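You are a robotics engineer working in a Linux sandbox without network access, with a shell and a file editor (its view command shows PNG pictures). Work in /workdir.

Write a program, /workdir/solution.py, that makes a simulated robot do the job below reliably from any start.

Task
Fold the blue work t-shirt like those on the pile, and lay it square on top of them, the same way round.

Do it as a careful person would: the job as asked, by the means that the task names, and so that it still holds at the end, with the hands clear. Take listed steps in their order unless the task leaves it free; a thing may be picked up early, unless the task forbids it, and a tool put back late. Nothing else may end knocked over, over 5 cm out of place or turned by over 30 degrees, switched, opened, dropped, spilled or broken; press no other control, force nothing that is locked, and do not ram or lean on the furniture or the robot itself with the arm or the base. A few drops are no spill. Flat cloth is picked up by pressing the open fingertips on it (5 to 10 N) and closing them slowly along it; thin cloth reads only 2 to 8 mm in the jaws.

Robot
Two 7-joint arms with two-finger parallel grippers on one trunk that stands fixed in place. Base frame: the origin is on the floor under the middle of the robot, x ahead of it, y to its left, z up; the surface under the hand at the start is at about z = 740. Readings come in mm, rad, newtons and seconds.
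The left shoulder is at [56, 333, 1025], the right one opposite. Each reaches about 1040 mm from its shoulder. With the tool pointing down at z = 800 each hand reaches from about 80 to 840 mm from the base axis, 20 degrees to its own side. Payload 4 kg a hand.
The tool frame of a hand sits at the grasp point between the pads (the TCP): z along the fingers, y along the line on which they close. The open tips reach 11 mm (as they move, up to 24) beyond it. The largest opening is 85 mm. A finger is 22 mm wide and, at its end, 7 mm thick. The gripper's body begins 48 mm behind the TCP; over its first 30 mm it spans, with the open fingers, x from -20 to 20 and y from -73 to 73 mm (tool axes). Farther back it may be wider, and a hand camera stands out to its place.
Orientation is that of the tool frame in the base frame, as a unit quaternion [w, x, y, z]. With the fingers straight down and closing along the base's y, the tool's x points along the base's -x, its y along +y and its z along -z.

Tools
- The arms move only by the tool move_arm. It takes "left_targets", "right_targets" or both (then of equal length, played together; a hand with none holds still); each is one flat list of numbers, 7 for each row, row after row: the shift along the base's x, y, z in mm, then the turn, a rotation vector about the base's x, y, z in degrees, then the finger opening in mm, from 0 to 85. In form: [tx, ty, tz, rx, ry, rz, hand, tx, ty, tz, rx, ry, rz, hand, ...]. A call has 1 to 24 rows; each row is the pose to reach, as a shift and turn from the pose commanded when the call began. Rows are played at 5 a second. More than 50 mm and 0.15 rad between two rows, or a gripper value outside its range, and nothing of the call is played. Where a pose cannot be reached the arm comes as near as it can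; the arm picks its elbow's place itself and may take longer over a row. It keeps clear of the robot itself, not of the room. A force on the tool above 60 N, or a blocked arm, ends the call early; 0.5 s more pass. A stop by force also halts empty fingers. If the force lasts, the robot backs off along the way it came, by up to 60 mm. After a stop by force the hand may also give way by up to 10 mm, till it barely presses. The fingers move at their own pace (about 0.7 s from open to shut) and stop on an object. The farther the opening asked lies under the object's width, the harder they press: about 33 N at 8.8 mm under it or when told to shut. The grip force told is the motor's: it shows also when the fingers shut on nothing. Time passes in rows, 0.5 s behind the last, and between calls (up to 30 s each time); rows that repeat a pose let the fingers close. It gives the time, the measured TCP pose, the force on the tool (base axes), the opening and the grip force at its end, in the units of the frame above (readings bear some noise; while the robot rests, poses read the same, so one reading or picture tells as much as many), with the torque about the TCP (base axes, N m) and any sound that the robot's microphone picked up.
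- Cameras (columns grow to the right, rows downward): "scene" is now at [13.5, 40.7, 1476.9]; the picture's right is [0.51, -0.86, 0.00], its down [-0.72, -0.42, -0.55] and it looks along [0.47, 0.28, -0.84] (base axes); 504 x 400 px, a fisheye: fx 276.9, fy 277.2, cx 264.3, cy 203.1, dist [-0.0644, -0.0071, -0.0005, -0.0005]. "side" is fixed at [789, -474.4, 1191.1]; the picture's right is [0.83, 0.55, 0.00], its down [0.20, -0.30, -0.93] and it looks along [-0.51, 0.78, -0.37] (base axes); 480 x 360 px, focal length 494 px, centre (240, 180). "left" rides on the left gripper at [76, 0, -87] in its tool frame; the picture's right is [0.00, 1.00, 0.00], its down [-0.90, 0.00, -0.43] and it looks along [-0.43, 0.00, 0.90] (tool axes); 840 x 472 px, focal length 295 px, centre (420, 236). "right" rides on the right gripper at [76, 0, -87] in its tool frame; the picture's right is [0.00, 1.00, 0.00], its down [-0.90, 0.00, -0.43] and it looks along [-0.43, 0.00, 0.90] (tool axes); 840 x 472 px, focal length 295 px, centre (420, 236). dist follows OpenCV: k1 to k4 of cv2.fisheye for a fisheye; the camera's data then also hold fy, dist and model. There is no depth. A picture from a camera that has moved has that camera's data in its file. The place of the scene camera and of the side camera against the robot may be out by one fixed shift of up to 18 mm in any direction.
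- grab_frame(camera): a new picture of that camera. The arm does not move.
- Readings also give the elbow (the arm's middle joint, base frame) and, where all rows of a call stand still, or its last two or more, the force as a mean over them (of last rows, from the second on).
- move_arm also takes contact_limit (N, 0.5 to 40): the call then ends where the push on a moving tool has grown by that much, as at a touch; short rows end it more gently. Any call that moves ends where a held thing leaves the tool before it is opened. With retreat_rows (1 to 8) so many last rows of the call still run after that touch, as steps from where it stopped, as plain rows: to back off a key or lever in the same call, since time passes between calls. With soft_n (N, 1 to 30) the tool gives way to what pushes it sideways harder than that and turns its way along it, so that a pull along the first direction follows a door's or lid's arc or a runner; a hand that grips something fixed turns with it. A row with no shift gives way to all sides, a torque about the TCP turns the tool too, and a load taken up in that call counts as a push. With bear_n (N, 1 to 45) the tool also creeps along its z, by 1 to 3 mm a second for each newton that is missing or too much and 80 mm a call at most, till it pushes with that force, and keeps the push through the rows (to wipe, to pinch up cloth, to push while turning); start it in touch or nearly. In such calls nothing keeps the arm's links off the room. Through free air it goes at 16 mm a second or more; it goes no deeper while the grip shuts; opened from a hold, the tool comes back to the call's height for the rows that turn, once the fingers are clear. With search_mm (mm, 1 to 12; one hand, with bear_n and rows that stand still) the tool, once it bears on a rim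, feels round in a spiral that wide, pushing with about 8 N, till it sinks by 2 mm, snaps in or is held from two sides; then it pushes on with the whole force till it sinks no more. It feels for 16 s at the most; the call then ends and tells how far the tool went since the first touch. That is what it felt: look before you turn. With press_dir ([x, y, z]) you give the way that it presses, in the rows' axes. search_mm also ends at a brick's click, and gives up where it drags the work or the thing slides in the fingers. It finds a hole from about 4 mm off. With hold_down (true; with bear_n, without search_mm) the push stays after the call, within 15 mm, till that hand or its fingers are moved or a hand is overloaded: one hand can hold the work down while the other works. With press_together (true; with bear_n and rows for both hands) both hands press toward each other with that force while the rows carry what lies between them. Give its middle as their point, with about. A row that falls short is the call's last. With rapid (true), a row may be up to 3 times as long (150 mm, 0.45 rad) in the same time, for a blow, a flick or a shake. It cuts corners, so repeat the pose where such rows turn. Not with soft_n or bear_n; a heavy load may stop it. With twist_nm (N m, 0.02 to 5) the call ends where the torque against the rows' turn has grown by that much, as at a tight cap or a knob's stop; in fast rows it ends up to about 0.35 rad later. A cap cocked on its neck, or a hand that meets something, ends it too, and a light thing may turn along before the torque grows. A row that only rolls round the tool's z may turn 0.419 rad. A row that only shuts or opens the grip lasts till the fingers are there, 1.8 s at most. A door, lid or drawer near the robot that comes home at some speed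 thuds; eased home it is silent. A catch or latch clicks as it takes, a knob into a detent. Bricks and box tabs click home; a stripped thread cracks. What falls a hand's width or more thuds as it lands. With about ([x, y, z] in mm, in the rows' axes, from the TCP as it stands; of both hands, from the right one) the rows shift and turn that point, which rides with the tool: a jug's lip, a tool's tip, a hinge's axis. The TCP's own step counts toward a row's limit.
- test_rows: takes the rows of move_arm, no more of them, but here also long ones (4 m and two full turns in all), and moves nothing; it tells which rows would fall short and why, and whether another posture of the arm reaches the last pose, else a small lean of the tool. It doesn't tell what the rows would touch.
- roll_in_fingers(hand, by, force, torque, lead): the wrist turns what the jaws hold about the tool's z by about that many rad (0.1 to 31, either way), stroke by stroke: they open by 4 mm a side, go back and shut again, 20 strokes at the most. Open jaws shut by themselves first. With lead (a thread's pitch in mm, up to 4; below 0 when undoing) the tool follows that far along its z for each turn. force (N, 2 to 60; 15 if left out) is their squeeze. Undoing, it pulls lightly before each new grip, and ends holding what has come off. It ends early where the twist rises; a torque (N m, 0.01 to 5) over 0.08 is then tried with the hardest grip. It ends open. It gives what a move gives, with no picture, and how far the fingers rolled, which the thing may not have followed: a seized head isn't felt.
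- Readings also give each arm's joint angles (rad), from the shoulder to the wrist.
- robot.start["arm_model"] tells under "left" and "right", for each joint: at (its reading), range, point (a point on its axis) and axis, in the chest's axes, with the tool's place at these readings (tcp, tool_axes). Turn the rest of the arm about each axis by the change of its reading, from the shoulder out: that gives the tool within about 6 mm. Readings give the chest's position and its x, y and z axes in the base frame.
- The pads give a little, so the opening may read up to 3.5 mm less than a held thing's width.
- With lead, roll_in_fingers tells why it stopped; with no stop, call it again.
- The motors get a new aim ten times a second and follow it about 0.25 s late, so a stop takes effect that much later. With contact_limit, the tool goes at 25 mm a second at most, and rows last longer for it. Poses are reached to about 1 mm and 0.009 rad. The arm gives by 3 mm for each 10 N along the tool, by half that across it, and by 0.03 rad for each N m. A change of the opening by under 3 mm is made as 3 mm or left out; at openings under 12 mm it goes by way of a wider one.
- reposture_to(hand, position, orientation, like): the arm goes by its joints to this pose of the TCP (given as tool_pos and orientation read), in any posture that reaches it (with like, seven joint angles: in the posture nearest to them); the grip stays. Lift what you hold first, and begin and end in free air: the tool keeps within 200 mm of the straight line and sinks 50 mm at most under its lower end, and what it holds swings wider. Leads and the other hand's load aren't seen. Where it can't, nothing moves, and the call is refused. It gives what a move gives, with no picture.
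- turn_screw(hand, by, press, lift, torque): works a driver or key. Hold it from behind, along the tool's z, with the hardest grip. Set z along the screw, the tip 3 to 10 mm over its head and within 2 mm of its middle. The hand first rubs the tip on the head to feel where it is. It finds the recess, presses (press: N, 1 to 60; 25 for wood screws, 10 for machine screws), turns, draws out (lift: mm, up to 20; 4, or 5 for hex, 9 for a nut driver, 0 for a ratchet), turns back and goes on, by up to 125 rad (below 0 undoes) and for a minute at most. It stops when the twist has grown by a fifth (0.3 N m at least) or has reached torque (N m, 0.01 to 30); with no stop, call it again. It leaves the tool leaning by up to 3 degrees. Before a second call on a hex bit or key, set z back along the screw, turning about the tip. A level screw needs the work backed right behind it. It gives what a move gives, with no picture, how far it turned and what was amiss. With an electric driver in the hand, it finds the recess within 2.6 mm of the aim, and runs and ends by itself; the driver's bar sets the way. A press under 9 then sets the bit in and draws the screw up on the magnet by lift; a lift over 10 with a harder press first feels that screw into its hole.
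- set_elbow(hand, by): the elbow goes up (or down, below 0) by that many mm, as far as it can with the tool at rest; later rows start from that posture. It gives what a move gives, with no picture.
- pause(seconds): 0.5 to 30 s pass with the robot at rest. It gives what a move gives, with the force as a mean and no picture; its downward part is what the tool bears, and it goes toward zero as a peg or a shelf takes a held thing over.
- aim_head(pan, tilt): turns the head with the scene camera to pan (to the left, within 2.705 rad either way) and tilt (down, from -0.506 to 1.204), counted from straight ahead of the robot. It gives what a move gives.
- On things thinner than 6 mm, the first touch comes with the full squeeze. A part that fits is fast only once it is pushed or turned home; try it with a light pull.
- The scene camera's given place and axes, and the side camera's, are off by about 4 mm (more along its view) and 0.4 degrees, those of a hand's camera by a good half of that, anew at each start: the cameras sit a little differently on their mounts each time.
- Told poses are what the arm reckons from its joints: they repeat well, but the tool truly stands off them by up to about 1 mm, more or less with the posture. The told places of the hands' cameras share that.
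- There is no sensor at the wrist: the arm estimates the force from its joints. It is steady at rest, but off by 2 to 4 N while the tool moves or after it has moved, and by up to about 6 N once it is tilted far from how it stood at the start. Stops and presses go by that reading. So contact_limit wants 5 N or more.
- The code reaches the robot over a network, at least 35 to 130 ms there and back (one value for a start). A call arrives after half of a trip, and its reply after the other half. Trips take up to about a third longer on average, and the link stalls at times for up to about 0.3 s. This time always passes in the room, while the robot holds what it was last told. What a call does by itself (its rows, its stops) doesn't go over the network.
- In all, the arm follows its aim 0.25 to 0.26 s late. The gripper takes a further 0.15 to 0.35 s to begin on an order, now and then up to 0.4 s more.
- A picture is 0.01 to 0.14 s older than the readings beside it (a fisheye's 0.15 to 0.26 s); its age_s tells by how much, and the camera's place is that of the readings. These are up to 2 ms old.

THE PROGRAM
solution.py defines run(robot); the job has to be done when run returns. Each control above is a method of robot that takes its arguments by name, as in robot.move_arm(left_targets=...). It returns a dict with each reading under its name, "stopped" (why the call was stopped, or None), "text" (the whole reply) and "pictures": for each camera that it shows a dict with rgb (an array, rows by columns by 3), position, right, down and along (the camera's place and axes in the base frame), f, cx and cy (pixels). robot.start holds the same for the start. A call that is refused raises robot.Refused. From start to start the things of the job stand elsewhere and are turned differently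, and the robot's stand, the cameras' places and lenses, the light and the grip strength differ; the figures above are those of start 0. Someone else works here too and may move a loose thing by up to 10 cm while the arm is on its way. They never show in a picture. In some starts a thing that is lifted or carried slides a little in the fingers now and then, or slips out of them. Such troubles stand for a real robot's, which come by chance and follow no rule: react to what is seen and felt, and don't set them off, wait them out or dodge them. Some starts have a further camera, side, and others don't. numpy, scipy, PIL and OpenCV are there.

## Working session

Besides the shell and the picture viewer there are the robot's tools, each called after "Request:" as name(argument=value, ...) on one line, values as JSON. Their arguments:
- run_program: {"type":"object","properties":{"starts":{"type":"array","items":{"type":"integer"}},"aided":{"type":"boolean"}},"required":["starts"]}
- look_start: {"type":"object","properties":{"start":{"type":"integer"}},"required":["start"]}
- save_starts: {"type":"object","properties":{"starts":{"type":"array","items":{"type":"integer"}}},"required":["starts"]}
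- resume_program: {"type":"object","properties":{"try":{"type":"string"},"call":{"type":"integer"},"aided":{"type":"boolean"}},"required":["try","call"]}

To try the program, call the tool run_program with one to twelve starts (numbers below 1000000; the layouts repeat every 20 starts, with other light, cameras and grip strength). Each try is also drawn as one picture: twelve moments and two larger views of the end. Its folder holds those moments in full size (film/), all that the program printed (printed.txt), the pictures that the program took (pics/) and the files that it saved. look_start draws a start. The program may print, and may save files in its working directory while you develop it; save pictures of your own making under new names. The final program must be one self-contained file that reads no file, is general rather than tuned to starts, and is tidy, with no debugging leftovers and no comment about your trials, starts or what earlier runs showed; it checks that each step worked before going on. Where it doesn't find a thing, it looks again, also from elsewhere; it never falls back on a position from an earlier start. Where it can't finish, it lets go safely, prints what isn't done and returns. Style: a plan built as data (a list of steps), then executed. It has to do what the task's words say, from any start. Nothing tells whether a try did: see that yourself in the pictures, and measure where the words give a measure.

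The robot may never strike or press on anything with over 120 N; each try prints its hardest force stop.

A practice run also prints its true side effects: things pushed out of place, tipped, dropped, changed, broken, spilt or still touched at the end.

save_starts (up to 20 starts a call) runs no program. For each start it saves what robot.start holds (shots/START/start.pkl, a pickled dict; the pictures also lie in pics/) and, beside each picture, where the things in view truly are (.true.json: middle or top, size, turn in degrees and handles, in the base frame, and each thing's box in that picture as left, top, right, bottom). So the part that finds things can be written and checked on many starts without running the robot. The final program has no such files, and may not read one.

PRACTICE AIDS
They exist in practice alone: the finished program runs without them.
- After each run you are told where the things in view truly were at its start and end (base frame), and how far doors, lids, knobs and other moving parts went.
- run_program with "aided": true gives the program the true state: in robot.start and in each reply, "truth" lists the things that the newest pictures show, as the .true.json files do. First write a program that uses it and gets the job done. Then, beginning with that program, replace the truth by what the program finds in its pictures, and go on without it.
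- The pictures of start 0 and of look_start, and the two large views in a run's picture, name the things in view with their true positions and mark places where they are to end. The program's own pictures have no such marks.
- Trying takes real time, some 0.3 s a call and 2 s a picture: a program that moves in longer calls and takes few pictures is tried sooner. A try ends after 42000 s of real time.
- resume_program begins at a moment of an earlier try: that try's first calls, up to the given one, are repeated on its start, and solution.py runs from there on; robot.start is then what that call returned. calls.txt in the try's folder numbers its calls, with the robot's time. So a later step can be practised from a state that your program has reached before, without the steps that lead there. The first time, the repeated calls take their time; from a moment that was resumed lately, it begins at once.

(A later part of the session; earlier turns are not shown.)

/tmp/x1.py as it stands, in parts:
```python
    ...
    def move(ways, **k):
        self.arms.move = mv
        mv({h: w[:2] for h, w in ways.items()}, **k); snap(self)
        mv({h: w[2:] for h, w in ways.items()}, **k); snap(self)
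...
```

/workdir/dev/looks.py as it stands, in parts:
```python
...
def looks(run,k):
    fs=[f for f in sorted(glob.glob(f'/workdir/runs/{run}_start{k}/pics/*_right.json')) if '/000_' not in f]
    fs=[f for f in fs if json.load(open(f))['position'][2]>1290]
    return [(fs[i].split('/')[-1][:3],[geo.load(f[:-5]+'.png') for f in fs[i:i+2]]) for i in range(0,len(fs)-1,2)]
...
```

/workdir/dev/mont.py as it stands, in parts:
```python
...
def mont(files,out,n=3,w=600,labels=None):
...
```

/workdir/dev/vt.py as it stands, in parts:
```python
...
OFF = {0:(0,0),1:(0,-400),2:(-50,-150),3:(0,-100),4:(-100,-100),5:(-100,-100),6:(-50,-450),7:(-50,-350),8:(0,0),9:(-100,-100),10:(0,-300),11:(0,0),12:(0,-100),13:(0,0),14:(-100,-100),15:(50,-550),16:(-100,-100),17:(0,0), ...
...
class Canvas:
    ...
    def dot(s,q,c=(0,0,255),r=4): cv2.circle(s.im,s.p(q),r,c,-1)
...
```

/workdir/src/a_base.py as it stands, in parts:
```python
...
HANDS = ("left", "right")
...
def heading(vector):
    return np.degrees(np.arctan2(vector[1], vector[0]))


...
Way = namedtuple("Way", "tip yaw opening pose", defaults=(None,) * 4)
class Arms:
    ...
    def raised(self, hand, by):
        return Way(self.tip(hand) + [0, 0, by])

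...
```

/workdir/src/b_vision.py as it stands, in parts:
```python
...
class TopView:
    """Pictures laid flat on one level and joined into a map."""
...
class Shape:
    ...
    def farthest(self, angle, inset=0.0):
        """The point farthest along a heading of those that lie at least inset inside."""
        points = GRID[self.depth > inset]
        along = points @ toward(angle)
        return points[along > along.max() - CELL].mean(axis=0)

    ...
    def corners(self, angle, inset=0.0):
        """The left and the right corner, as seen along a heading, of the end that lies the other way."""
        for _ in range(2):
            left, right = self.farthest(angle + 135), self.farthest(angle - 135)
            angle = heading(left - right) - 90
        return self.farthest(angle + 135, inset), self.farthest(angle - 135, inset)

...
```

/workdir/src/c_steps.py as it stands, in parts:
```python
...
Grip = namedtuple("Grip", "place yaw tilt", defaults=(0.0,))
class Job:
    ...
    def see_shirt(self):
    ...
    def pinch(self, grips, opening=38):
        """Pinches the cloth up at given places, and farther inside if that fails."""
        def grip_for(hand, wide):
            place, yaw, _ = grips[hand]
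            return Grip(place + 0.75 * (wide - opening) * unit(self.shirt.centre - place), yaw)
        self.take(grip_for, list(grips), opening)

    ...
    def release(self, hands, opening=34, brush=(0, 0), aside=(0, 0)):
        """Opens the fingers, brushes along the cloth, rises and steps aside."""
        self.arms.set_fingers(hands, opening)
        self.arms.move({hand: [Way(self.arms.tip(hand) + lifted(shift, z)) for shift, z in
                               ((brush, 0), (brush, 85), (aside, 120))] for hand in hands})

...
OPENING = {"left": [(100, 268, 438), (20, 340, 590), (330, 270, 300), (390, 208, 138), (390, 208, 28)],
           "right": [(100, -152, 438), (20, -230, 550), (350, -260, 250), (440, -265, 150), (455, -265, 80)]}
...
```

View /workdir/v/m.png

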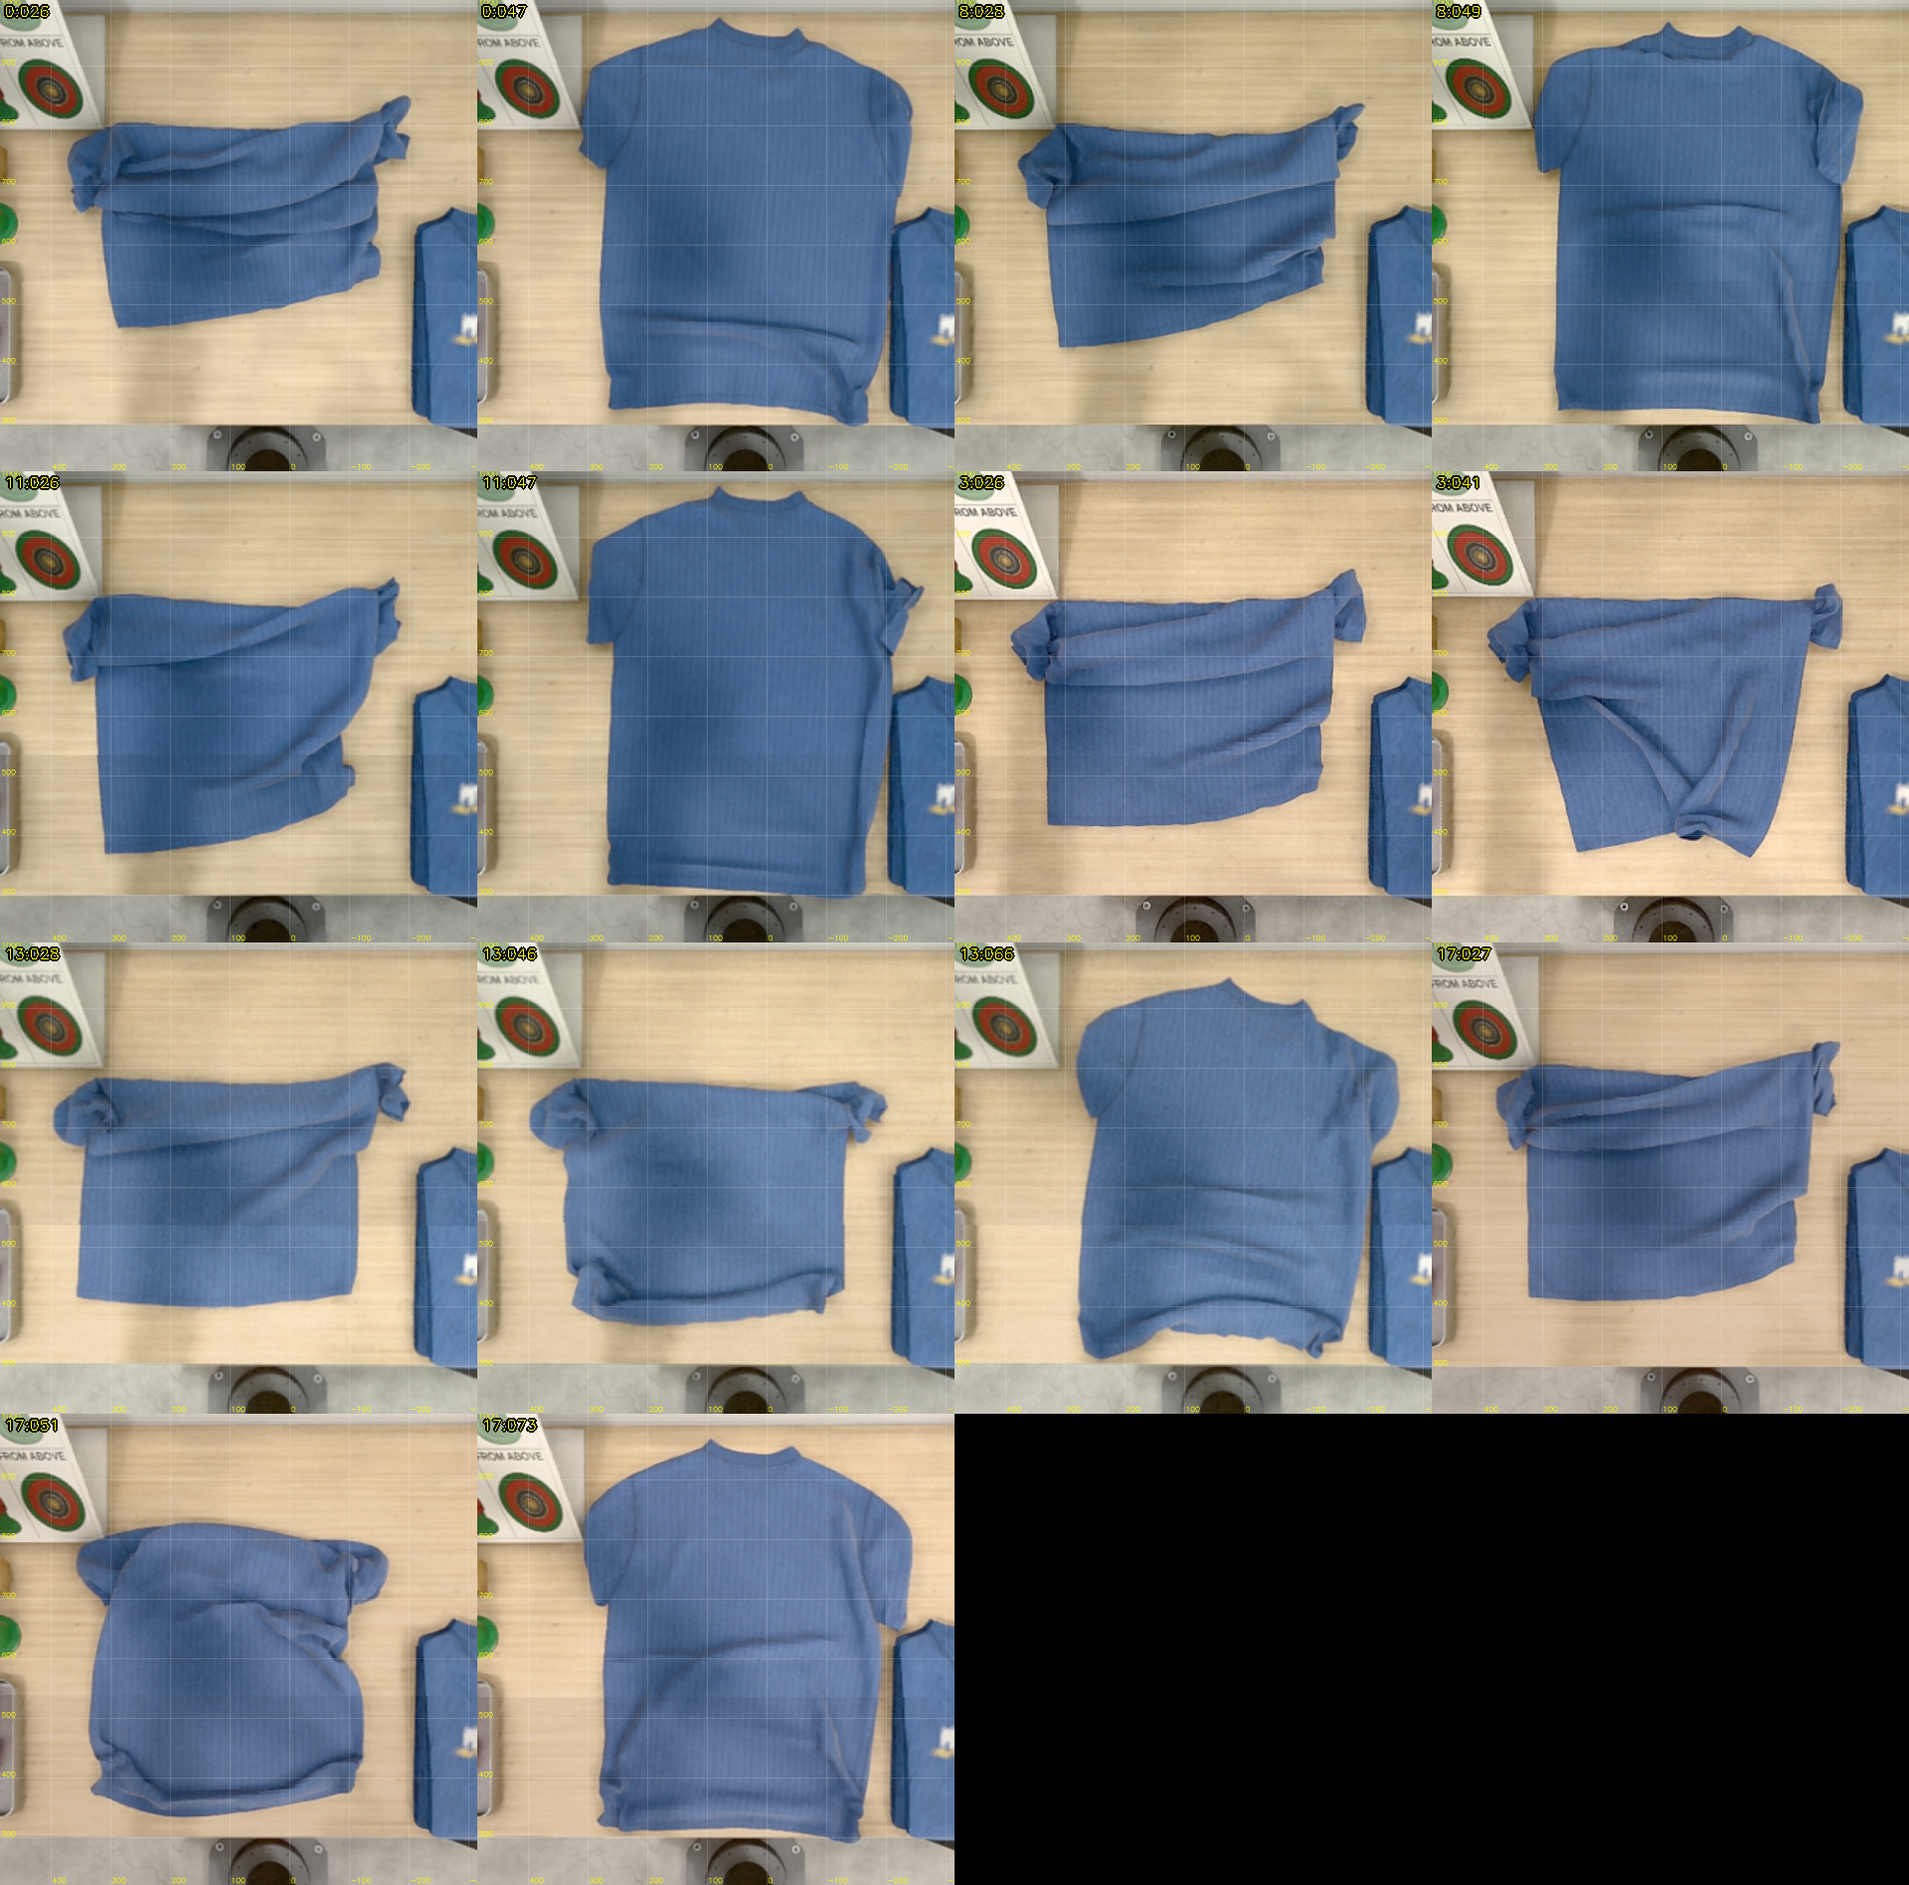

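View /workdir/v/n.png

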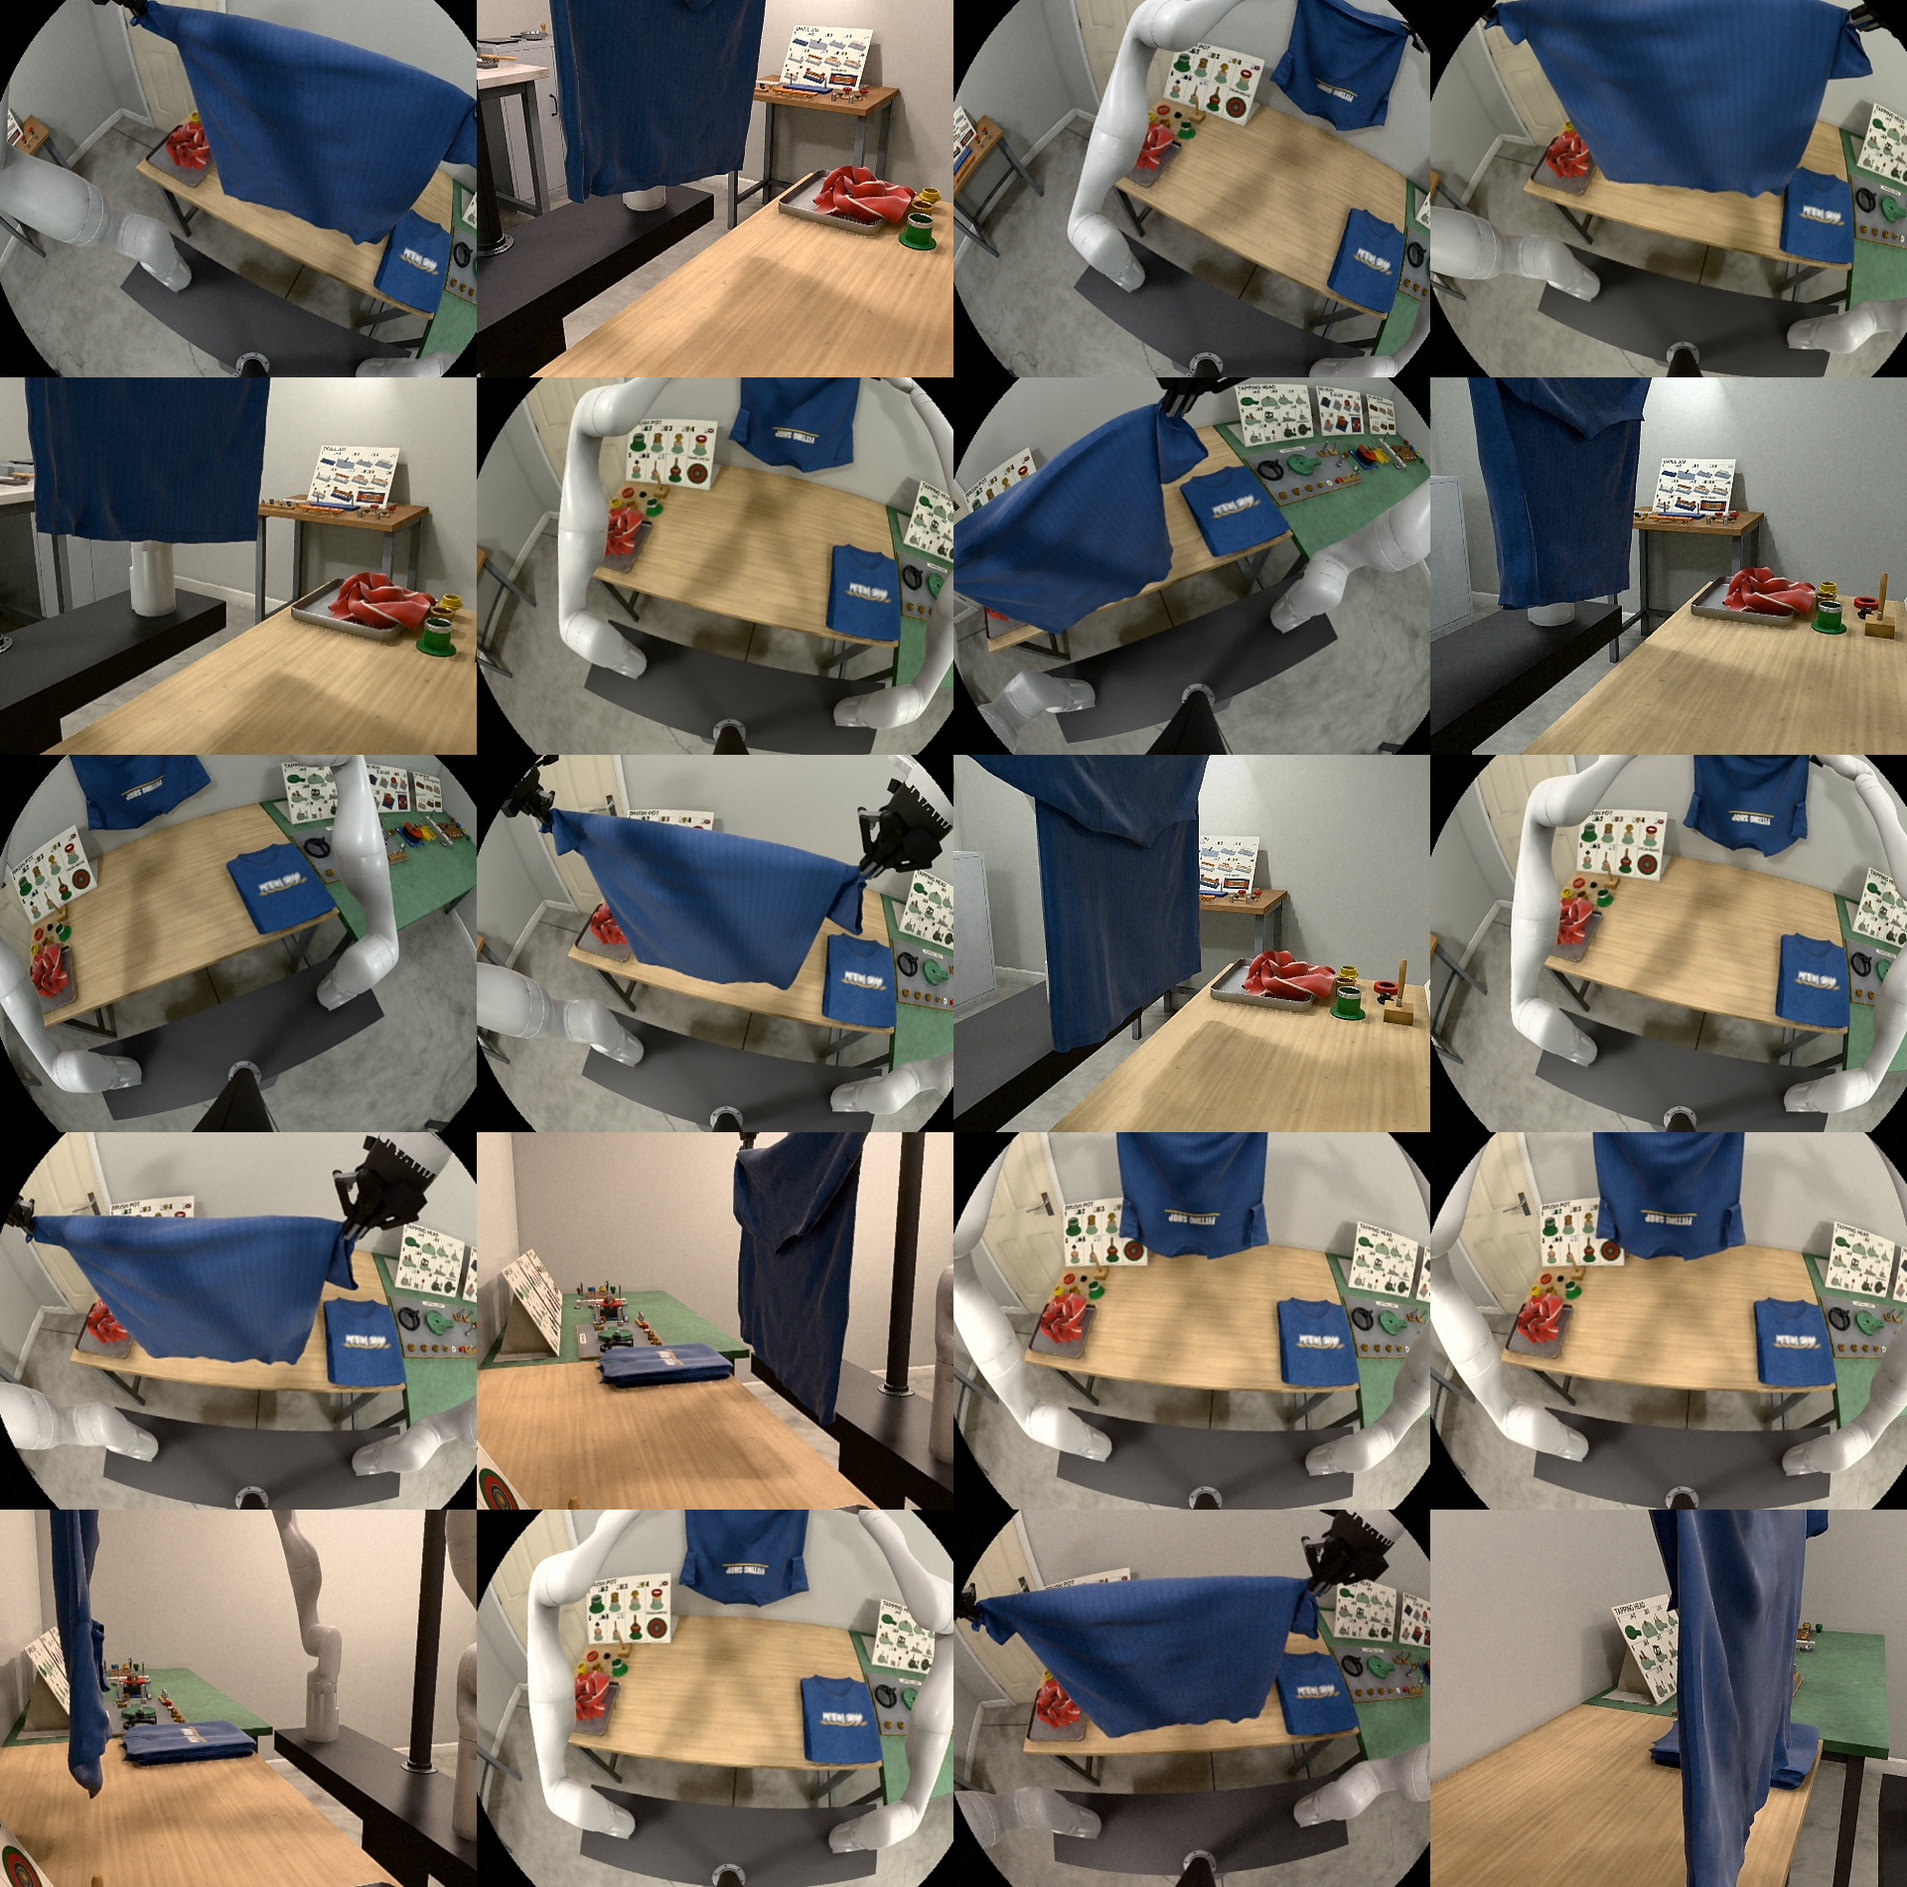

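```bash
cd /workdir && cat > exp/e40.py <<'X'
def opening(left, right, slow):
    def open_by_sleeves(job):
        heap = job.shirt
        angle = heading(np.subtract(*heap.corners(0))) - 90
        job.pinch({"left": Grip(heap.farthest(angle + 150, 17), 0), "right": Grip(heap.farthest(angle - 125, 11), 0)}, 40)
        origin = np.array([job.near, job.middle, job.table])
        paths = {"left": left, "right": right}
        job.arms.move({hand: [job.arms.raised(hand, 180)] + [Way(origin + point) for point in path[:2]]
                       for hand, path in paths.items()}, rest=8)
        job.arms.move({hand: [Way(origin + point) for point in path[2:]] for hand, path in paths.items()}, step=slow)
        job.release(HANDS, 40)
        job.see_shirt()
    return open_by_sleeves

L, R = OPENING["left"], OPENING["right"]
P = [opening(L, R, 45)]
Q = [opening(L[:2] + [(60, 335, 525), (330, 270, 310)] + L[3:], R[:2] + [(60, -230, 490), (350, -260, 270)] + R[3:], 32)]
RR = [opening([(100, 230, 438), (20, 285, 590), (60, 285, 525), (330, 280, 310), (390, 218, 138), (390, 218, 28)],
              [(100, -190, 438), (20, -285, 550), (60, -275, 490), (350, -240, 270), (440, -245, 150), (455, -245, 80)], 32)]
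S = [opening([(100, 230, 438), (20, 285, 590), (50, 285, 515), (330, 280, 350), (390, 218, 138), (390, 218, 28)],
             [(100, -190, 438), (20, -285, 550), (50, -280, 475), (350, -240, 310), (440, -245, 170), (455, -245, 80)], 32)]
EXP = {0: P, 3: P, 4: P, 8: Q, 12: Q, 5: Q, 11: RR, 17: RR, 9: RR, 13: S, 14: S, 16: S}
X
python3 dev/exp.py exp/e40.py; python3 dev/dry.py 0 5 9 14 2>/dev/null | grep -v "^step"
```

```text
[0, 3, 4, 8, 12, 5, 11, 17, 9, 13, 14, 16]
layout 0
   t 30
done
layout 5
   t 31
done
layout 9
   t 31
done
layout 14
   t 31
done
```

Request:
run_program(starts=[0,3,4,8,12,5,11,17,9,13,14,16], aided=true)

```text
start 0: the program ran to its end; ended at 58 s after 22 calls; force stops 0; side effects: none; picture: runs/040_start0/film.png
truly, at the start (base frame, mm): blue work t-shirt middle [571.0, 43.0, 777.0], its own corners (two of the hem, then the upper outer ends) [[466.0, 22.0, 742.0], [571.0, 77.0, 742.0], [502.0, 172.0, 741.0], [513.0, -3.0, 741.0]], the middle of its top edge [696.0, 124.0, 742.0], 14% lying open; folded blue t-shirt middle [481.0, -352.0, 769.0], turned -89.0 degrees; folded blue t-shirt middle [498.0, -347.0, 749.0], turned -91.0 degrees; red towel middle [482.0, 597.0, 767.0], its own corners [[453.0, 618.0, 745.0], [409.0, 495.0, 745.0], [559.0, 553.0, 768.0], [577.0, 715.0, 741.0]], 25% lying open; brush pot middle [636.0, 495.0, 765.0], turned -90.0 degrees; steel tray middle [447.0, 587.0, 752.0], turned -90.0 degrees
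truly, at the end (base frame, mm): blue work t-shirt middle [671.0, 95.0, 754.0], its own corners (two of the hem, then the upper outer ends) [[487.0, -122.0, 743.0], [414.0, 293.0, 744.0], [666.0, 348.0, 750.0], [742.0, -169.0, 741.0]], the middle of its top edge [738.0, 147.0, 743.0], 52% lying open; red towel middle [482.0, 597.0, 767.0], its own corners [[453.0, 618.0, 745.0], [409.0, 495.0, 745.0], [559.0, 553.0, 768.0], [577.0, 715.0, 741.0]], 25% lying open; steel tray middle [447.0, 587.0, 752.0], turned -90.0 degrees; pot funnel middle [620.0, 673.0, 762.0], turned -90.0 degrees; pot strainer middle [620.0, 591.0, 760.0], turned -90.0 degrees

start 3: the program ran to its end; ended at 57 s after 21 calls; force stops 0; side effects: none; picture: runs/040_start3/film.png
truly, at the start (base frame, mm): blue work t-shirt middle [559.0, -32.0, 777.0], its own corners (two of the hem, then the upper outer ends) [[462.0, -76.0, 742.0], [552.0, 1.0, 742.0], [463.0, 78.0, 741.0], [512.0, -91.0, 741.0]], the middle of its top edge [663.0, 74.0, 742.0], 14% lying open; brush pot middle [636.0, 395.0, 765.0], turned -90.0 degrees; pot brush middle [734.0, 405.0, 802.0], turned -90.0 degrees; red towel middle [483.0, 497.0, 767.0], its own corners [[453.0, 518.0, 745.0], [409.0, 395.0, 745.0], [559.0, 453.0, 768.0], [577.0, 614.0, 741.0]], 25% lying open; folded blue t-shirt middle [481.0, -452.0, 769.0], turned -89.0 degrees; steel tray middle [447.0, 487.0, 752.0], turned -90.0 degrees; pot strainer middle [620.0, 491.0, 760.0], turned -90.0 degrees; folded blue t-shirt middle [498.0, -447.0, 749.0], turned -91.0 degrees; brush block middle [734.0, 405.0, 753.0], turned -90.0 degrees; dust lid middle [708.0, 487.0, 750.0], turned -90.0 degrees
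truly, at the end (base frame, mm): blue work t-shirt middle [672.0, 0.0, 753.0], its own corners (two of the hem, then the upper outer ends) [[479.0, -213.0, 742.0], [420.0, 225.0, 752.0], [664.0, 248.0, 758.0], [737.0, -266.0, 741.0]], the middle of its top edge [739.0, 49.0, 742.0], 51% lying open; red towel middle [483.0, 497.0, 767.0], its own corners [[453.0, 518.0, 745.0], [409.0, 395.0, 745.0], [559.0, 453.0, 768.0], [577.0, 614.0, 741.0]], 25% lying open; steel tray middle [447.0, 487.0, 752.0], turned -90.0 degrees; pot funnel middle [620.0, 573.0, 762.0], turned -90.0 degrees; pot strainer middle [620.0, 491.0, 760.0], turned -90.0 degrees

start 4: the program ran to its end; ended at 58 s after 22 calls; force stops 0; side effects: none; picture: runs/040_start4/film.png
truly, at the start (base frame, mm): blue work t-shirt middle [431.0, -20.0, 777.0], its own corners (two of the hem, then the upper outer ends) [[344.0, -82.0, 742.0], [418.0, 11.0, 742.0], [317.0, 70.0, 741.0], [397.0, -86.0, 741.0]], the middle of its top edge [513.0, 103.0, 742.0], 14% lying open; brush pot middle [536.0, 395.0, 765.0], turned -90.0 degrees; pot brush middle [634.0, 405.0, 802.0], turned -90.0 degrees; folded blue t-shirt middle [381.0, -452.0, 769.0], turned -89.0 degrees; folded blue t-shirt middle [398.0, -447.0, 749.0], turned -91.0 degrees; red towel middle [382.0, 497.0, 767.0], its own corners [[353.0, 518.0, 745.0], [309.0, 395.0, 745.0], [459.0, 453.0, 768.0], [477.0, 615.0, 741.0]], 25% lying open; brush block middle [634.0, 405.0, 753.0], turned -90.0 degrees; pot strainer middle [520.0, 491.0, 760.0], turned -90.0 degrees
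truly, at the end (base frame, mm): blue work t-shirt middle [573.0, -1.0, 754.0], its own corners (two of the hem, then the upper outer ends) [[388.0, -213.0, 742.0], [309.0, 225.0, 751.0], [569.0, 242.0, 754.0], [653.0, -261.0, 741.0]], the middle of its top edge [618.0, 55.0, 741.0], 53% lying open; red towel middle [382.0, 497.0, 767.0], its own corners [[353.0, 518.0, 745.0], [309.0, 395.0, 745.0], [459.0, 453.0, 768.0], [477.0, 615.0, 741.0]], 25% lying open; pot funnel middle [520.0, 573.0, 762.0], turned -90.0 degrees; steel tray middle [347.0, 487.0, 752.0], turned -90.0 degrees; pot strainer middle [520.0, 491.0, 760.0], turned -90.0 degrees; pot brush middle [634.0, 405.0, 802.0], turned -90.0 degrees; dust lid middle [608.0, 487.0, 750.0], turned -90.0 degrees; brush pot middle [536.0, 395.0, 765.0], turned -90.0 degrees

start 8: the program ran to its end; ended at 55 s after 22 calls; force stops 0; side effects: none; picture: runs/040_start8/film.png
truly, at the start (base frame, mm): blue work t-shirt middle [603.0, 128.0, 777.0], its own corners (two of the hem, then the upper outer ends) [[511.0, 75.0, 742.0], [593.0, 160.0, 742.0], [498.0, 229.0, 741.0], [563.0, 66.0, 741.0]], the middle of its top edge [697.0, 243.0, 742.0], 14% lying open; folded blue t-shirt middle [481.0, -352.0, 769.0], turned -89.0 degrees; folded blue t-shirt middle [498.0, -347.0, 749.0], turned -91.0 degrees; brush pot middle [636.0, 495.0, 765.0], turned -90.0 degrees; pot brush middle [734.0, 505.0, 802.0], turned -90.0 degrees
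truly, at the end (base frame, mm): blue work t-shirt middle [668.0, 94.0, 754.0], its own corners (two of the hem, then the upper outer ends) [[482.0, -111.0, 742.0], [401.0, 319.0, 753.0], [674.0, 343.0, 763.0], [740.0, -150.0, 741.0]], the middle of its top edge [715.0, 153.0, 743.0], 53% lying open; red towel middle [482.0, 597.0, 767.0], its own corners [[453.0, 618.0, 745.0], [409.0, 495.0, 745.0], [559.0, 553.0, 768.0], [577.0, 715.0, 741.0]], 25% lying open; steel tray middle [447.0, 587.0, 752.0], turned -90.0 degrees; pot funnel middle [620.0, 673.0, 762.0], turned -90.0 degrees; pot strainer middle [620.0, 591.0, 760.0], turned -90.0 degrees

start 12: the program ran to its end; ended at 58 s after 22 calls; force stops 0; side effects: none; picture: runs/040_start12/film.png
truly, at the start (base frame, mm): blue work t-shirt middle [497.0, 15.0, 777.0], its own corners (two of the hem, then the upper outer ends) [[391.0, 18.0, 742.0], [505.0, 48.0, 742.0], [459.0, 156.0, 741.0], [430.0, -17.0, 741.0]], the middle of its top edge [637.0, 66.0, 742.0], 14% lying open; red towel middle [482.0, 497.0, 767.0], its own corners [[453.0, 518.0, 745.0], [409.0, 395.0, 745.0], [559.0, 453.0, 768.0], [577.0, 615.0, 741.0]], 25% lying open; brush pot middle [636.0, 395.0, 765.0], turned -90.0 degrees; steel tray middle [447.0, 487.0, 752.0], turned -90.0 degrees
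truly, at the end (base frame, mm): blue work t-shirt middle [668.0, -10.0, 752.0], its own corners (two of the hem, then the upper outer ends) [[491.0, -211.0, 742.0], [403.0, 194.0, 742.0], [678.0, 254.0, 748.0], [752.0, -273.0, 744.0]], the middle of its top edge [709.0, 47.0, 742.0], 53% lying open; red towel middle [482.0, 497.0, 767.0], its own corners [[453.0, 518.0, 745.0], [409.0, 395.0, 745.0], [559.0, 453.0, 768.0], [577.0, 615.0, 741.0]], 25% lying open; steel tray middle [447.0, 487.0, 752.0], turned -90.0 degrees; pot funnel middle [620.0, 573.0, 762.0], turned -90.0 degrees; pot strainer middle [620.0, 491.0, 760.0], turned -90.0 degrees

start 5: the program ran to its end; ended at 57 s after 22 calls; force stops 0; side effects: none; picture: runs/040_start5/film.png
truly, at the start (base frame, mm): blue work t-shirt middle [483.0, 57.0, 777.0], its own corners (two of the hem, then the upper outer ends) [[392.0, 1.0, 742.0], [472.0, 88.0, 742.0], [374.0, 154.0, 741.0], [444.0, -7.0, 741.0]], the middle of its top edge [572.0, 175.0, 742.0], 14% lying open; pot brush middle [634.0, 405.0, 802.0], turned -90.0 degrees; folded blue t-shirt middle [381.0, -452.0, 769.0], turned -89.0 degrees; brush pot middle [536.0, 395.0, 765.0], turned -90.0 degrees; folded blue t-shirt middle [398.0, -447.0, 749.0], turned -91.0 degrees
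truly, at the end (base frame, mm): blue work t-shirt middle [566.0, -1.0, 755.0], its own corners (two of the hem, then the upper outer ends) [[350.0, -200.0, 742.0], [315.0, 231.0, 748.0], [569.0, 244.0, 763.0], [655.0, -268.0, 741.0]], the middle of its top edge [637.0, 60.0, 742.0], 51% lying open; red towel middle [382.0, 497.0, 767.0], its own corners [[353.0, 518.0, 745.0], [309.0, 395.0, 745.0], [459.0, 453.0, 768.0], [477.0, 615.0, 741.0]], 25% lying open; pot funnel middle [520.0, 573.0, 762.0], turned -90.0 degrees; steel tray middle [347.0, 487.0, 752.0], turned -90.0 degrees; pot strainer middle [520.0, 491.0, 760.0], turned -90.0 degrees; pot brush middle [634.0, 405.0, 802.0], turned -90.0 degrees; dust lid middle [608.0, 487.0, 750.0], turned -90.0 degrees; brush pot middle [536.0, 395.0, 765.0], turned -90.0 degrees

start 11: the program ran to its end; ended at 58 s after 23 calls; force stops 0; side effects: none; picture: runs/040_start11/film.png
truly, at the start (base frame, mm): blue work t-shirt middle [570.0, 46.0, 777.0], its own corners (two of the hem, then the upper outer ends) [[464.0, 48.0, 742.0], [578.0, 79.0, 742.0], [531.0, 187.0, 741.0], [503.0, 13.0, 741.0]], the middle of its top edge [709.0, 98.0, 742.0], 14% lying open; folded blue t-shirt middle [481.0, -352.0, 769.0], turned -89.0 degrees; folded blue t-shirt middle [498.0, -347.0, 749.0], turned -91.0 degrees; brush pot middle [636.0, 495.0, 765.0], turned -90.0 degrees; pot brush middle [734.0, 505.0, 802.0], turned -90.0 degrees; red towel middle [482.0, 597.0, 767.0], its own corners [[453.0, 618.0, 745.0], [409.0, 495.0, 745.0], [559.0, 553.0, 768.0], [577.0, 715.0, 741.0]], 25% lying open; steel tray middle [447.0, 587.0, 752.0], turned -90.0 degrees; pot strainer middle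 [620.0, 591.0, 760.0], turned -90.0 degrees; brush block middle [734.0, 505.0, 753.0], turned -90.0 degrees
truly, at the end (base frame, mm): blue work t-shirt middle [665.0, 101.0, 754.0], its own corners (two of the hem, then the upper outer ends) [[504.0, -131.0, 741.0], [363.0, 271.0, 742.0], [677.0, 365.0, 755.0], [747.0, -147.0, 745.0]], the middle of its top edge [707.0, 155.0, 742.0], 54% lying open; red towel middle [482.0, 597.0, 767.0], its own corners [[453.0, 618.0, 745.0], [409.0, 495.0, 745.0], [559.0, 553.0, 768.0], [577.0, 715.0, 741.0]], 25% lying open; steel tray middle [447.0, 587.0, 752.0], turned -90.0 degrees; pot funnel middle [620.0, 673.0, 762.0], turned -90.0 degrees; pot strainer middle [620.0, 591.0, 760.0], turned -90.0 degrees

start 17: the program ran to its end; ended at 52 s after 21 calls; force stops 0; side effects: none; picture: runs/040_start17/film.png
truly, at the start (base frame, mm): blue work t-shirt middle [537.0, 92.0, 777.0], its own corners (two of the hem, then the upper outer ends) [[431.0, 79.0, 742.0], [541.0, 125.0, 742.0], [480.0, 226.0, 741.0], [475.0, 50.0, 741.0]], the middle of its top edge [668.0, 161.0, 742.0], 14% lying open; folded blue t-shirt middle [481.0, -352.0, 769.0], turned -89.0 degrees; folded blue t-shirt middle [498.0, -347.0, 749.0], turned -91.0 degrees; brush pot middle [636.0, 495.0, 765.0], turned -90.0 degrees; pot brush middle [734.0, 505.0, 802.0], turned -90.0 degrees; red towel middle [482.0, 597.0, 767.0], its own corners [[453.0, 618.0, 745.0], [409.0, 495.0, 745.0], [559.0, 553.0, 768.0], [577.0, 715.0, 741.0]], 25% lying open; steel tray middle [447.0, 587.0, 752.0], turned -90.0 degrees
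truly, at the end (base frame, mm): blue work t-shirt middle [667.0, 105.0, 754.0], its own corners (two of the hem, then the upper outer ends) [[477.0, -134.0, 743.0], [387.0, 286.0, 742.0], [671.0, 358.0, 754.0], [753.0, -159.0, 741.0]], the middle of its top edge [710.0, 166.0, 742.0], 53% lying open; red towel middle [482.0, 597.0, 767.0], its own corners [[453.0, 618.0, 745.0], [409.0, 495.0, 745.0], [559.0, 553.0, 768.0], [577.0, 715.0, 741.0]], 25% lying open; steel tray middle [447.0, 587.0, 752.0], turned -90.0 degrees; pot funnel middle [620.0, 673.0, 762.0], turned -90.0 degrees; pot strainer middle [620.0, 591.0, 760.0], turned -90.0 degrees

start 9: the program ran to its end; ended at 64 s after 22 calls; force stops 0; side effects: none; picture: runs/040_start9/film.png
truly, at the start (base frame, mm): blue work t-shirt middle [423.0, 28.0, 777.0], its own corners (two of the hem, then the upper outer ends) [[323.0, -9.0, 742.0], [418.0, 61.0, 742.0], [335.0, 145.0, 741.0], [373.0, -27.0, 741.0]], the middle of its top edge [534.0, 127.0, 742.0], 14% lying open; pot brush middle [634.0, 405.0, 802.0], turned -90.0 degrees; brush pot middle [536.0, 395.0, 765.0], turned -90.0 degrees; brush block middle [634.0, 405.0, 753.0], turned -90.0 degrees; folded blue t-shirt middle [381.0, -452.0, 769.0], turned -89.0 degrees; folded blue t-shirt middle [398.0, -447.0, 749.0], turned -91.0 degrees; pot strainer middle [520.0, 491.0, 760.0], turned -90.0 degrees; red towel middle [382.0, 497.0, 767.0], its own corners [[353.0, 518.0, 745.0], [309.0, 395.0, 745.0], [459.0, 453.0, 768.0], [477.0, 615.0, 741.0]], 25% lying open; dust lid middle [608.0, 487.0, 750.0], turned -90.0 degrees; brush pot leaflet middle [791.0, 422.0, 873.0], turned -90.0 degrees; steel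 tray middle [347.0, 487.0, 752.0], turned -90.0 degrees; pot funnel middle [520.0, 573.0, 762.0], turned -90.0 degrees
truly, at the end (base frame, mm): blue work t-shirt middle [566.0, 13.0, 754.0], its own corners (two of the hem, then the upper outer ends) [[356.0, -245.0, 746.0], [272.0, 210.0, 747.0], [577.0, 261.0, 743.0], [673.0, -244.0, 753.0]], the middle of its top edge [618.0, 75.0, 742.0], 54% lying open; red towel middle [382.0, 497.0, 767.0], its own corners [[353.0, 518.0, 745.0], [309.0, 395.0, 745.0], [459.0, 453.0, 768.0], [477.0, 615.0, 741.0]], 25% lying open; pot funnel middle [520.0, 573.0, 762.0], turned -90.0 degrees; steel tray middle [347.0, 487.0, 752.0], turned -90.0 degrees; pot strainer middle [520.0, 491.0, 760.0], turned -90.0 degrees; pot brush middle [634.0, 405.0, 802.0], turned -90.0 degrees; dust lid middle [608.0, 487.0, 750.0], turned -90.0 degrees; brush pot middle [536.0, 395.0, 765.0], turned -90.0 degrees

start 13: the program ran to its end; ended at 54 s after 22 calls; force stops 0; side effects: none; picture: runs/040_start13/film.png
truly, at the start (base frame, mm): blue work t-shirt middle [595.0, 124.0, 777.0], its own corners (two of the hem, then the upper outer ends) [[521.0, 47.0, 742.0], [576.0, 152.0, 742.0], [465.0, 190.0, 741.0], [574.0, 53.0, 741.0]], the middle of its top edge [651.0, 261.0, 742.0], 14% lying open; brush pot middle [636.0, 495.0, 765.0], turned -90.0 degrees; folded blue t-shirt middle [481.0, -352.0, 769.0], turned -89.0 degrees; folded blue t-shirt middle [498.0, -347.0, 749.0], turned -91.0 degrees; pot brush middle [734.0, 505.0, 802.0], turned -90.0 degrees; red towel middle [482.0, 597.0, 767.0], its own corners [[453.0, 618.0, 745.0], [409.0, 495.0, 745.0], [559.0, 553.0, 768.0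], [577.0, 715.0, 741.0]], 25% lying open
truly, at the end (base frame, mm): blue work t-shirt middle [699.0, 87.0, 756.0], its own corners (two of the hem, then the upper outer ends) [[538.0, -171.0, 752.0], [428.0, 258.0, 742.0], [666.0, 350.0, 741.0], [732.0, -166.0, 748.0]], the middle of its top edge [739.0, 154.0, 743.0], 48% lying open; red towel middle [482.0, 597.0, 767.0], its own corners [[453.0, 618.0, 745.0], [409.0, 495.0, 745.0], [559.0, 553.0, 768.0], [577.0, 715.0, 741.0]], 25% lying open; steel tray middle [447.0, 587.0, 752.0], turned -90.0 degrees; pot funnel middle [620.0, 673.0, 762.0], turned -90.0 degrees; pot strainer middle [620.0, 591.0, 760.0], turned -90.0 degrees

start 14: the program ran to its end; ended at 58 s after 22 calls; force stops 0; side effects: none; picture: runs/040_start14/film.png
truly, at the start (base frame, mm): blue work t-shirt middle [448.0, 8.0, 777.0], its own corners (two of the hem, then the upper outer ends) [[342.0, 12.0, 742.0], [456.0, 41.0, 742.0], [411.0, 150.0, 741.0], [381.0, -23.0, 741.0]], the middle of its top edge [588.0, 57.0, 742.0], 15% lying open; pot brush middle [634.0, 405.0, 802.0], turned -90.0 degrees; brush pot middle [536.0, 395.0, 765.0], turned -90.0 degrees; brush block middle [634.0, 405.0, 753.0], turned -90.0 degrees; pot strainer middle [520.0, 491.0, 760.0], turned -90.0 degrees; brush pot leaflet middle [791.0, 422.0, 873.0], turned -90.0 degrees; dust lid middle [608.0, 487.0, 750.0], turned -90.0 degrees; folded blue t-shirt middle [381.0, -452.0, 769.0], turned -89.0 degrees; red towel middle [382.0, 497.0, 767.0], its own corners [[353.0, 518.0, 745.0], [309.0, 395.0, 745.0], [459.0, 453.0, 768.0], [477.0, 615.0, 741.0]], 25% lying open; folded blue t-shirt middle [398.0,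 -447.0, 749.0], turned -91.0 degrees; steel tray middle [347.0, 487.0, 752.0], turned -90.0 degrees
truly, at the end (base frame, mm): blue work t-shirt middle [574.0, -3.0, 755.0], its own corners (two of the hem, then the upper outer ends) [[357.0, -248.0, 742.0], [288.0, 200.0, 744.0], [575.0, 253.0, 752.0], [620.0, -256.0, 751.0]], the middle of its top edge [625.0, 53.0, 742.0], 54% lying open; red towel middle [382.0, 497.0, 767.0], its own corners [[353.0, 518.0, 745.0], [309.0, 395.0, 745.0], [459.0, 453.0, 768.0], [477.0, 615.0, 741.0]], 25% lying open; pot funnel middle [520.0, 573.0, 762.0], turned -90.0 degrees; steel tray middle [347.0, 487.0, 752.0], turned -90.0 degrees; pot strainer middle [520.0, 491.0, 760.0], turned -90.0 degrees; pot brush middle [634.0, 405.0, 802.0], turned -90.0 degrees; dust lid middle [608.0, 487.0, 750.0], turned -90.0 degrees; brush pot middle [536.0, 395.0, 765.0], turned -90.0 degrees

start 16: the program ran to its end; ended at 58 s after 22 calls; force stops 0; side effects: none; picture: runs/040_start16/film.png
truly, at the start (base frame, mm): blue work t-shirt middle [532.0, 34.0, 777.0], its own corners (two of the hem, then the upper outer ends) [[439.0, -18.0, 742.0], [521.0, 67.0, 742.0], [426.0, 135.0, 741.0], [491.0, -28.0, 741.0]], the middle of its top edge [624.0, 150.0, 742.0], 14% lying open; brush pot middle [536.0, 395.0, 765.0], turned -90.0 degrees; pot brush middle [634.0, 405.0, 802.0], turned -90.0 degrees; folded blue t-shirt middle [381.0, -452.0, 769.0], turned -89.0 degrees; folded blue t-shirt middle [398.0, -447.0, 749.0], turned -91.0 degrees
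truly, at the end (base frame, mm): blue work t-shirt middle [561.0, 5.0, 755.0], its own corners (two of the hem, then the upper outer ends) [[347.0, -239.0, 748.0], [289.0, 216.0, 742.0], [576.0, 256.0, 758.0], [662.0, -249.0, 741.0]], the middle of its top edge [636.0, 68.0, 742.0], 52% lying open; red towel middle [383.0, 497.0, 767.0], its own corners [[353.0, 518.0, 745.0], [309.0, 395.0, 745.0], [459.0, 453.0, 768.0], [477.0, 614.0, 741.0]], 25% lying open; pot funnel middle [520.0, 573.0, 762.0], turned -90.0 degrees; steel tray middle [347.0, 487.0, 752.0], turned -90.0 degrees; pot strainer middle [520.0, 491.0, 760.0], turned -90.0 degrees; pot brush middle [634.0, 405.0, 802.0], turned -90.0 degrees; dust lid middle [608.0, 487.0, 750.0], turned -90.0 degrees; brush pot middle [536.0, 395.0, 765.0], turned -90.0 degrees
```

```bash
cd /workdir; cat > dev/hemview.py <<'X'
# usage: hemview.py RUN cols look starts... : one look each, cropped to the hem, with the true hem corners
exec(open('/workdir/dev/looks.py').read().split("if __name__")[0])
import re
run,n,i=sys.argv[1],int(sys.argv[2]),int(sys.argv[3]); ims=[];lab=[]
for k in map(int,sys.argv[4:]):
    dx,dy=OFF[k%20]; name,P=looks(run,k)[i]; v=TopView(P,745); c=Canvas(v.rgb,300+dx,860+dx,-240+dy,420+dy,1.05,0.7)
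    oc=re.findall(r"'own_corners': (\[\[.*?\]\])",open(f'/workdir/runs/{run}_start{k}/log.txt').read())
    for q in (eval(oc[i]) if len(oc)>i else [])[:2]: c.dot(q,r=3)
    ims.append(c.im[:,:,::-1][:,:,::-1]); lab.append(f'{k}:{name}')
mont(ims,'/workdir/v/m.png',n,1900//n,lab)
X
python3 dev/hemview.py 040 3 1 0 3 4 8 12 5 11 17 9 13 14 16; cat dev/mont.py
```

```text
import sys,cv2,numpy as np,glob,os
def mont(files,out,n=3,w=600,labels=None):
    ims=[]
    for i,f in enumerate(files):
        im=cv2.imread(f) if isinstance(f,str) else f
        im=cv2.resize(im,(w,int(im.shape[0]*w/im.shape[1])),interpolation=cv2.INTER_AREA if im.shape[1]>w else cv2.INTER_CUBIC)
        lab=labels[i] if labels else (('/'.join(f.split('/')[-3::2])) if isinstance(f,str) else str(i))
        cv2.putText(im,lab,(4,16),0,0.5,(0,0,0),3);cv2.putText(im,lab,(4,16),0,0.5,(0,255,255),1)
        ims.append(im)
    rows=[]
    for k in range(0,len(ims),n):
        r=ims[k:k+n];h=max(i.shape[0] for i in r)
        r=[np.pad(i,((0,h-i.shape[0]),(0,0),(0,0))) for i in r]
        while len(r)<n: r.append(r[0]*0)
        rows.append(np.hstack(r))
    cv2.imwrite(out,np.vstack(rows))
if __name__=='__main__':
    mont(sys.argv[3:],'/workdir/v/m.png',int(sys.argv[1]),int(sys.argv[2]))
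```

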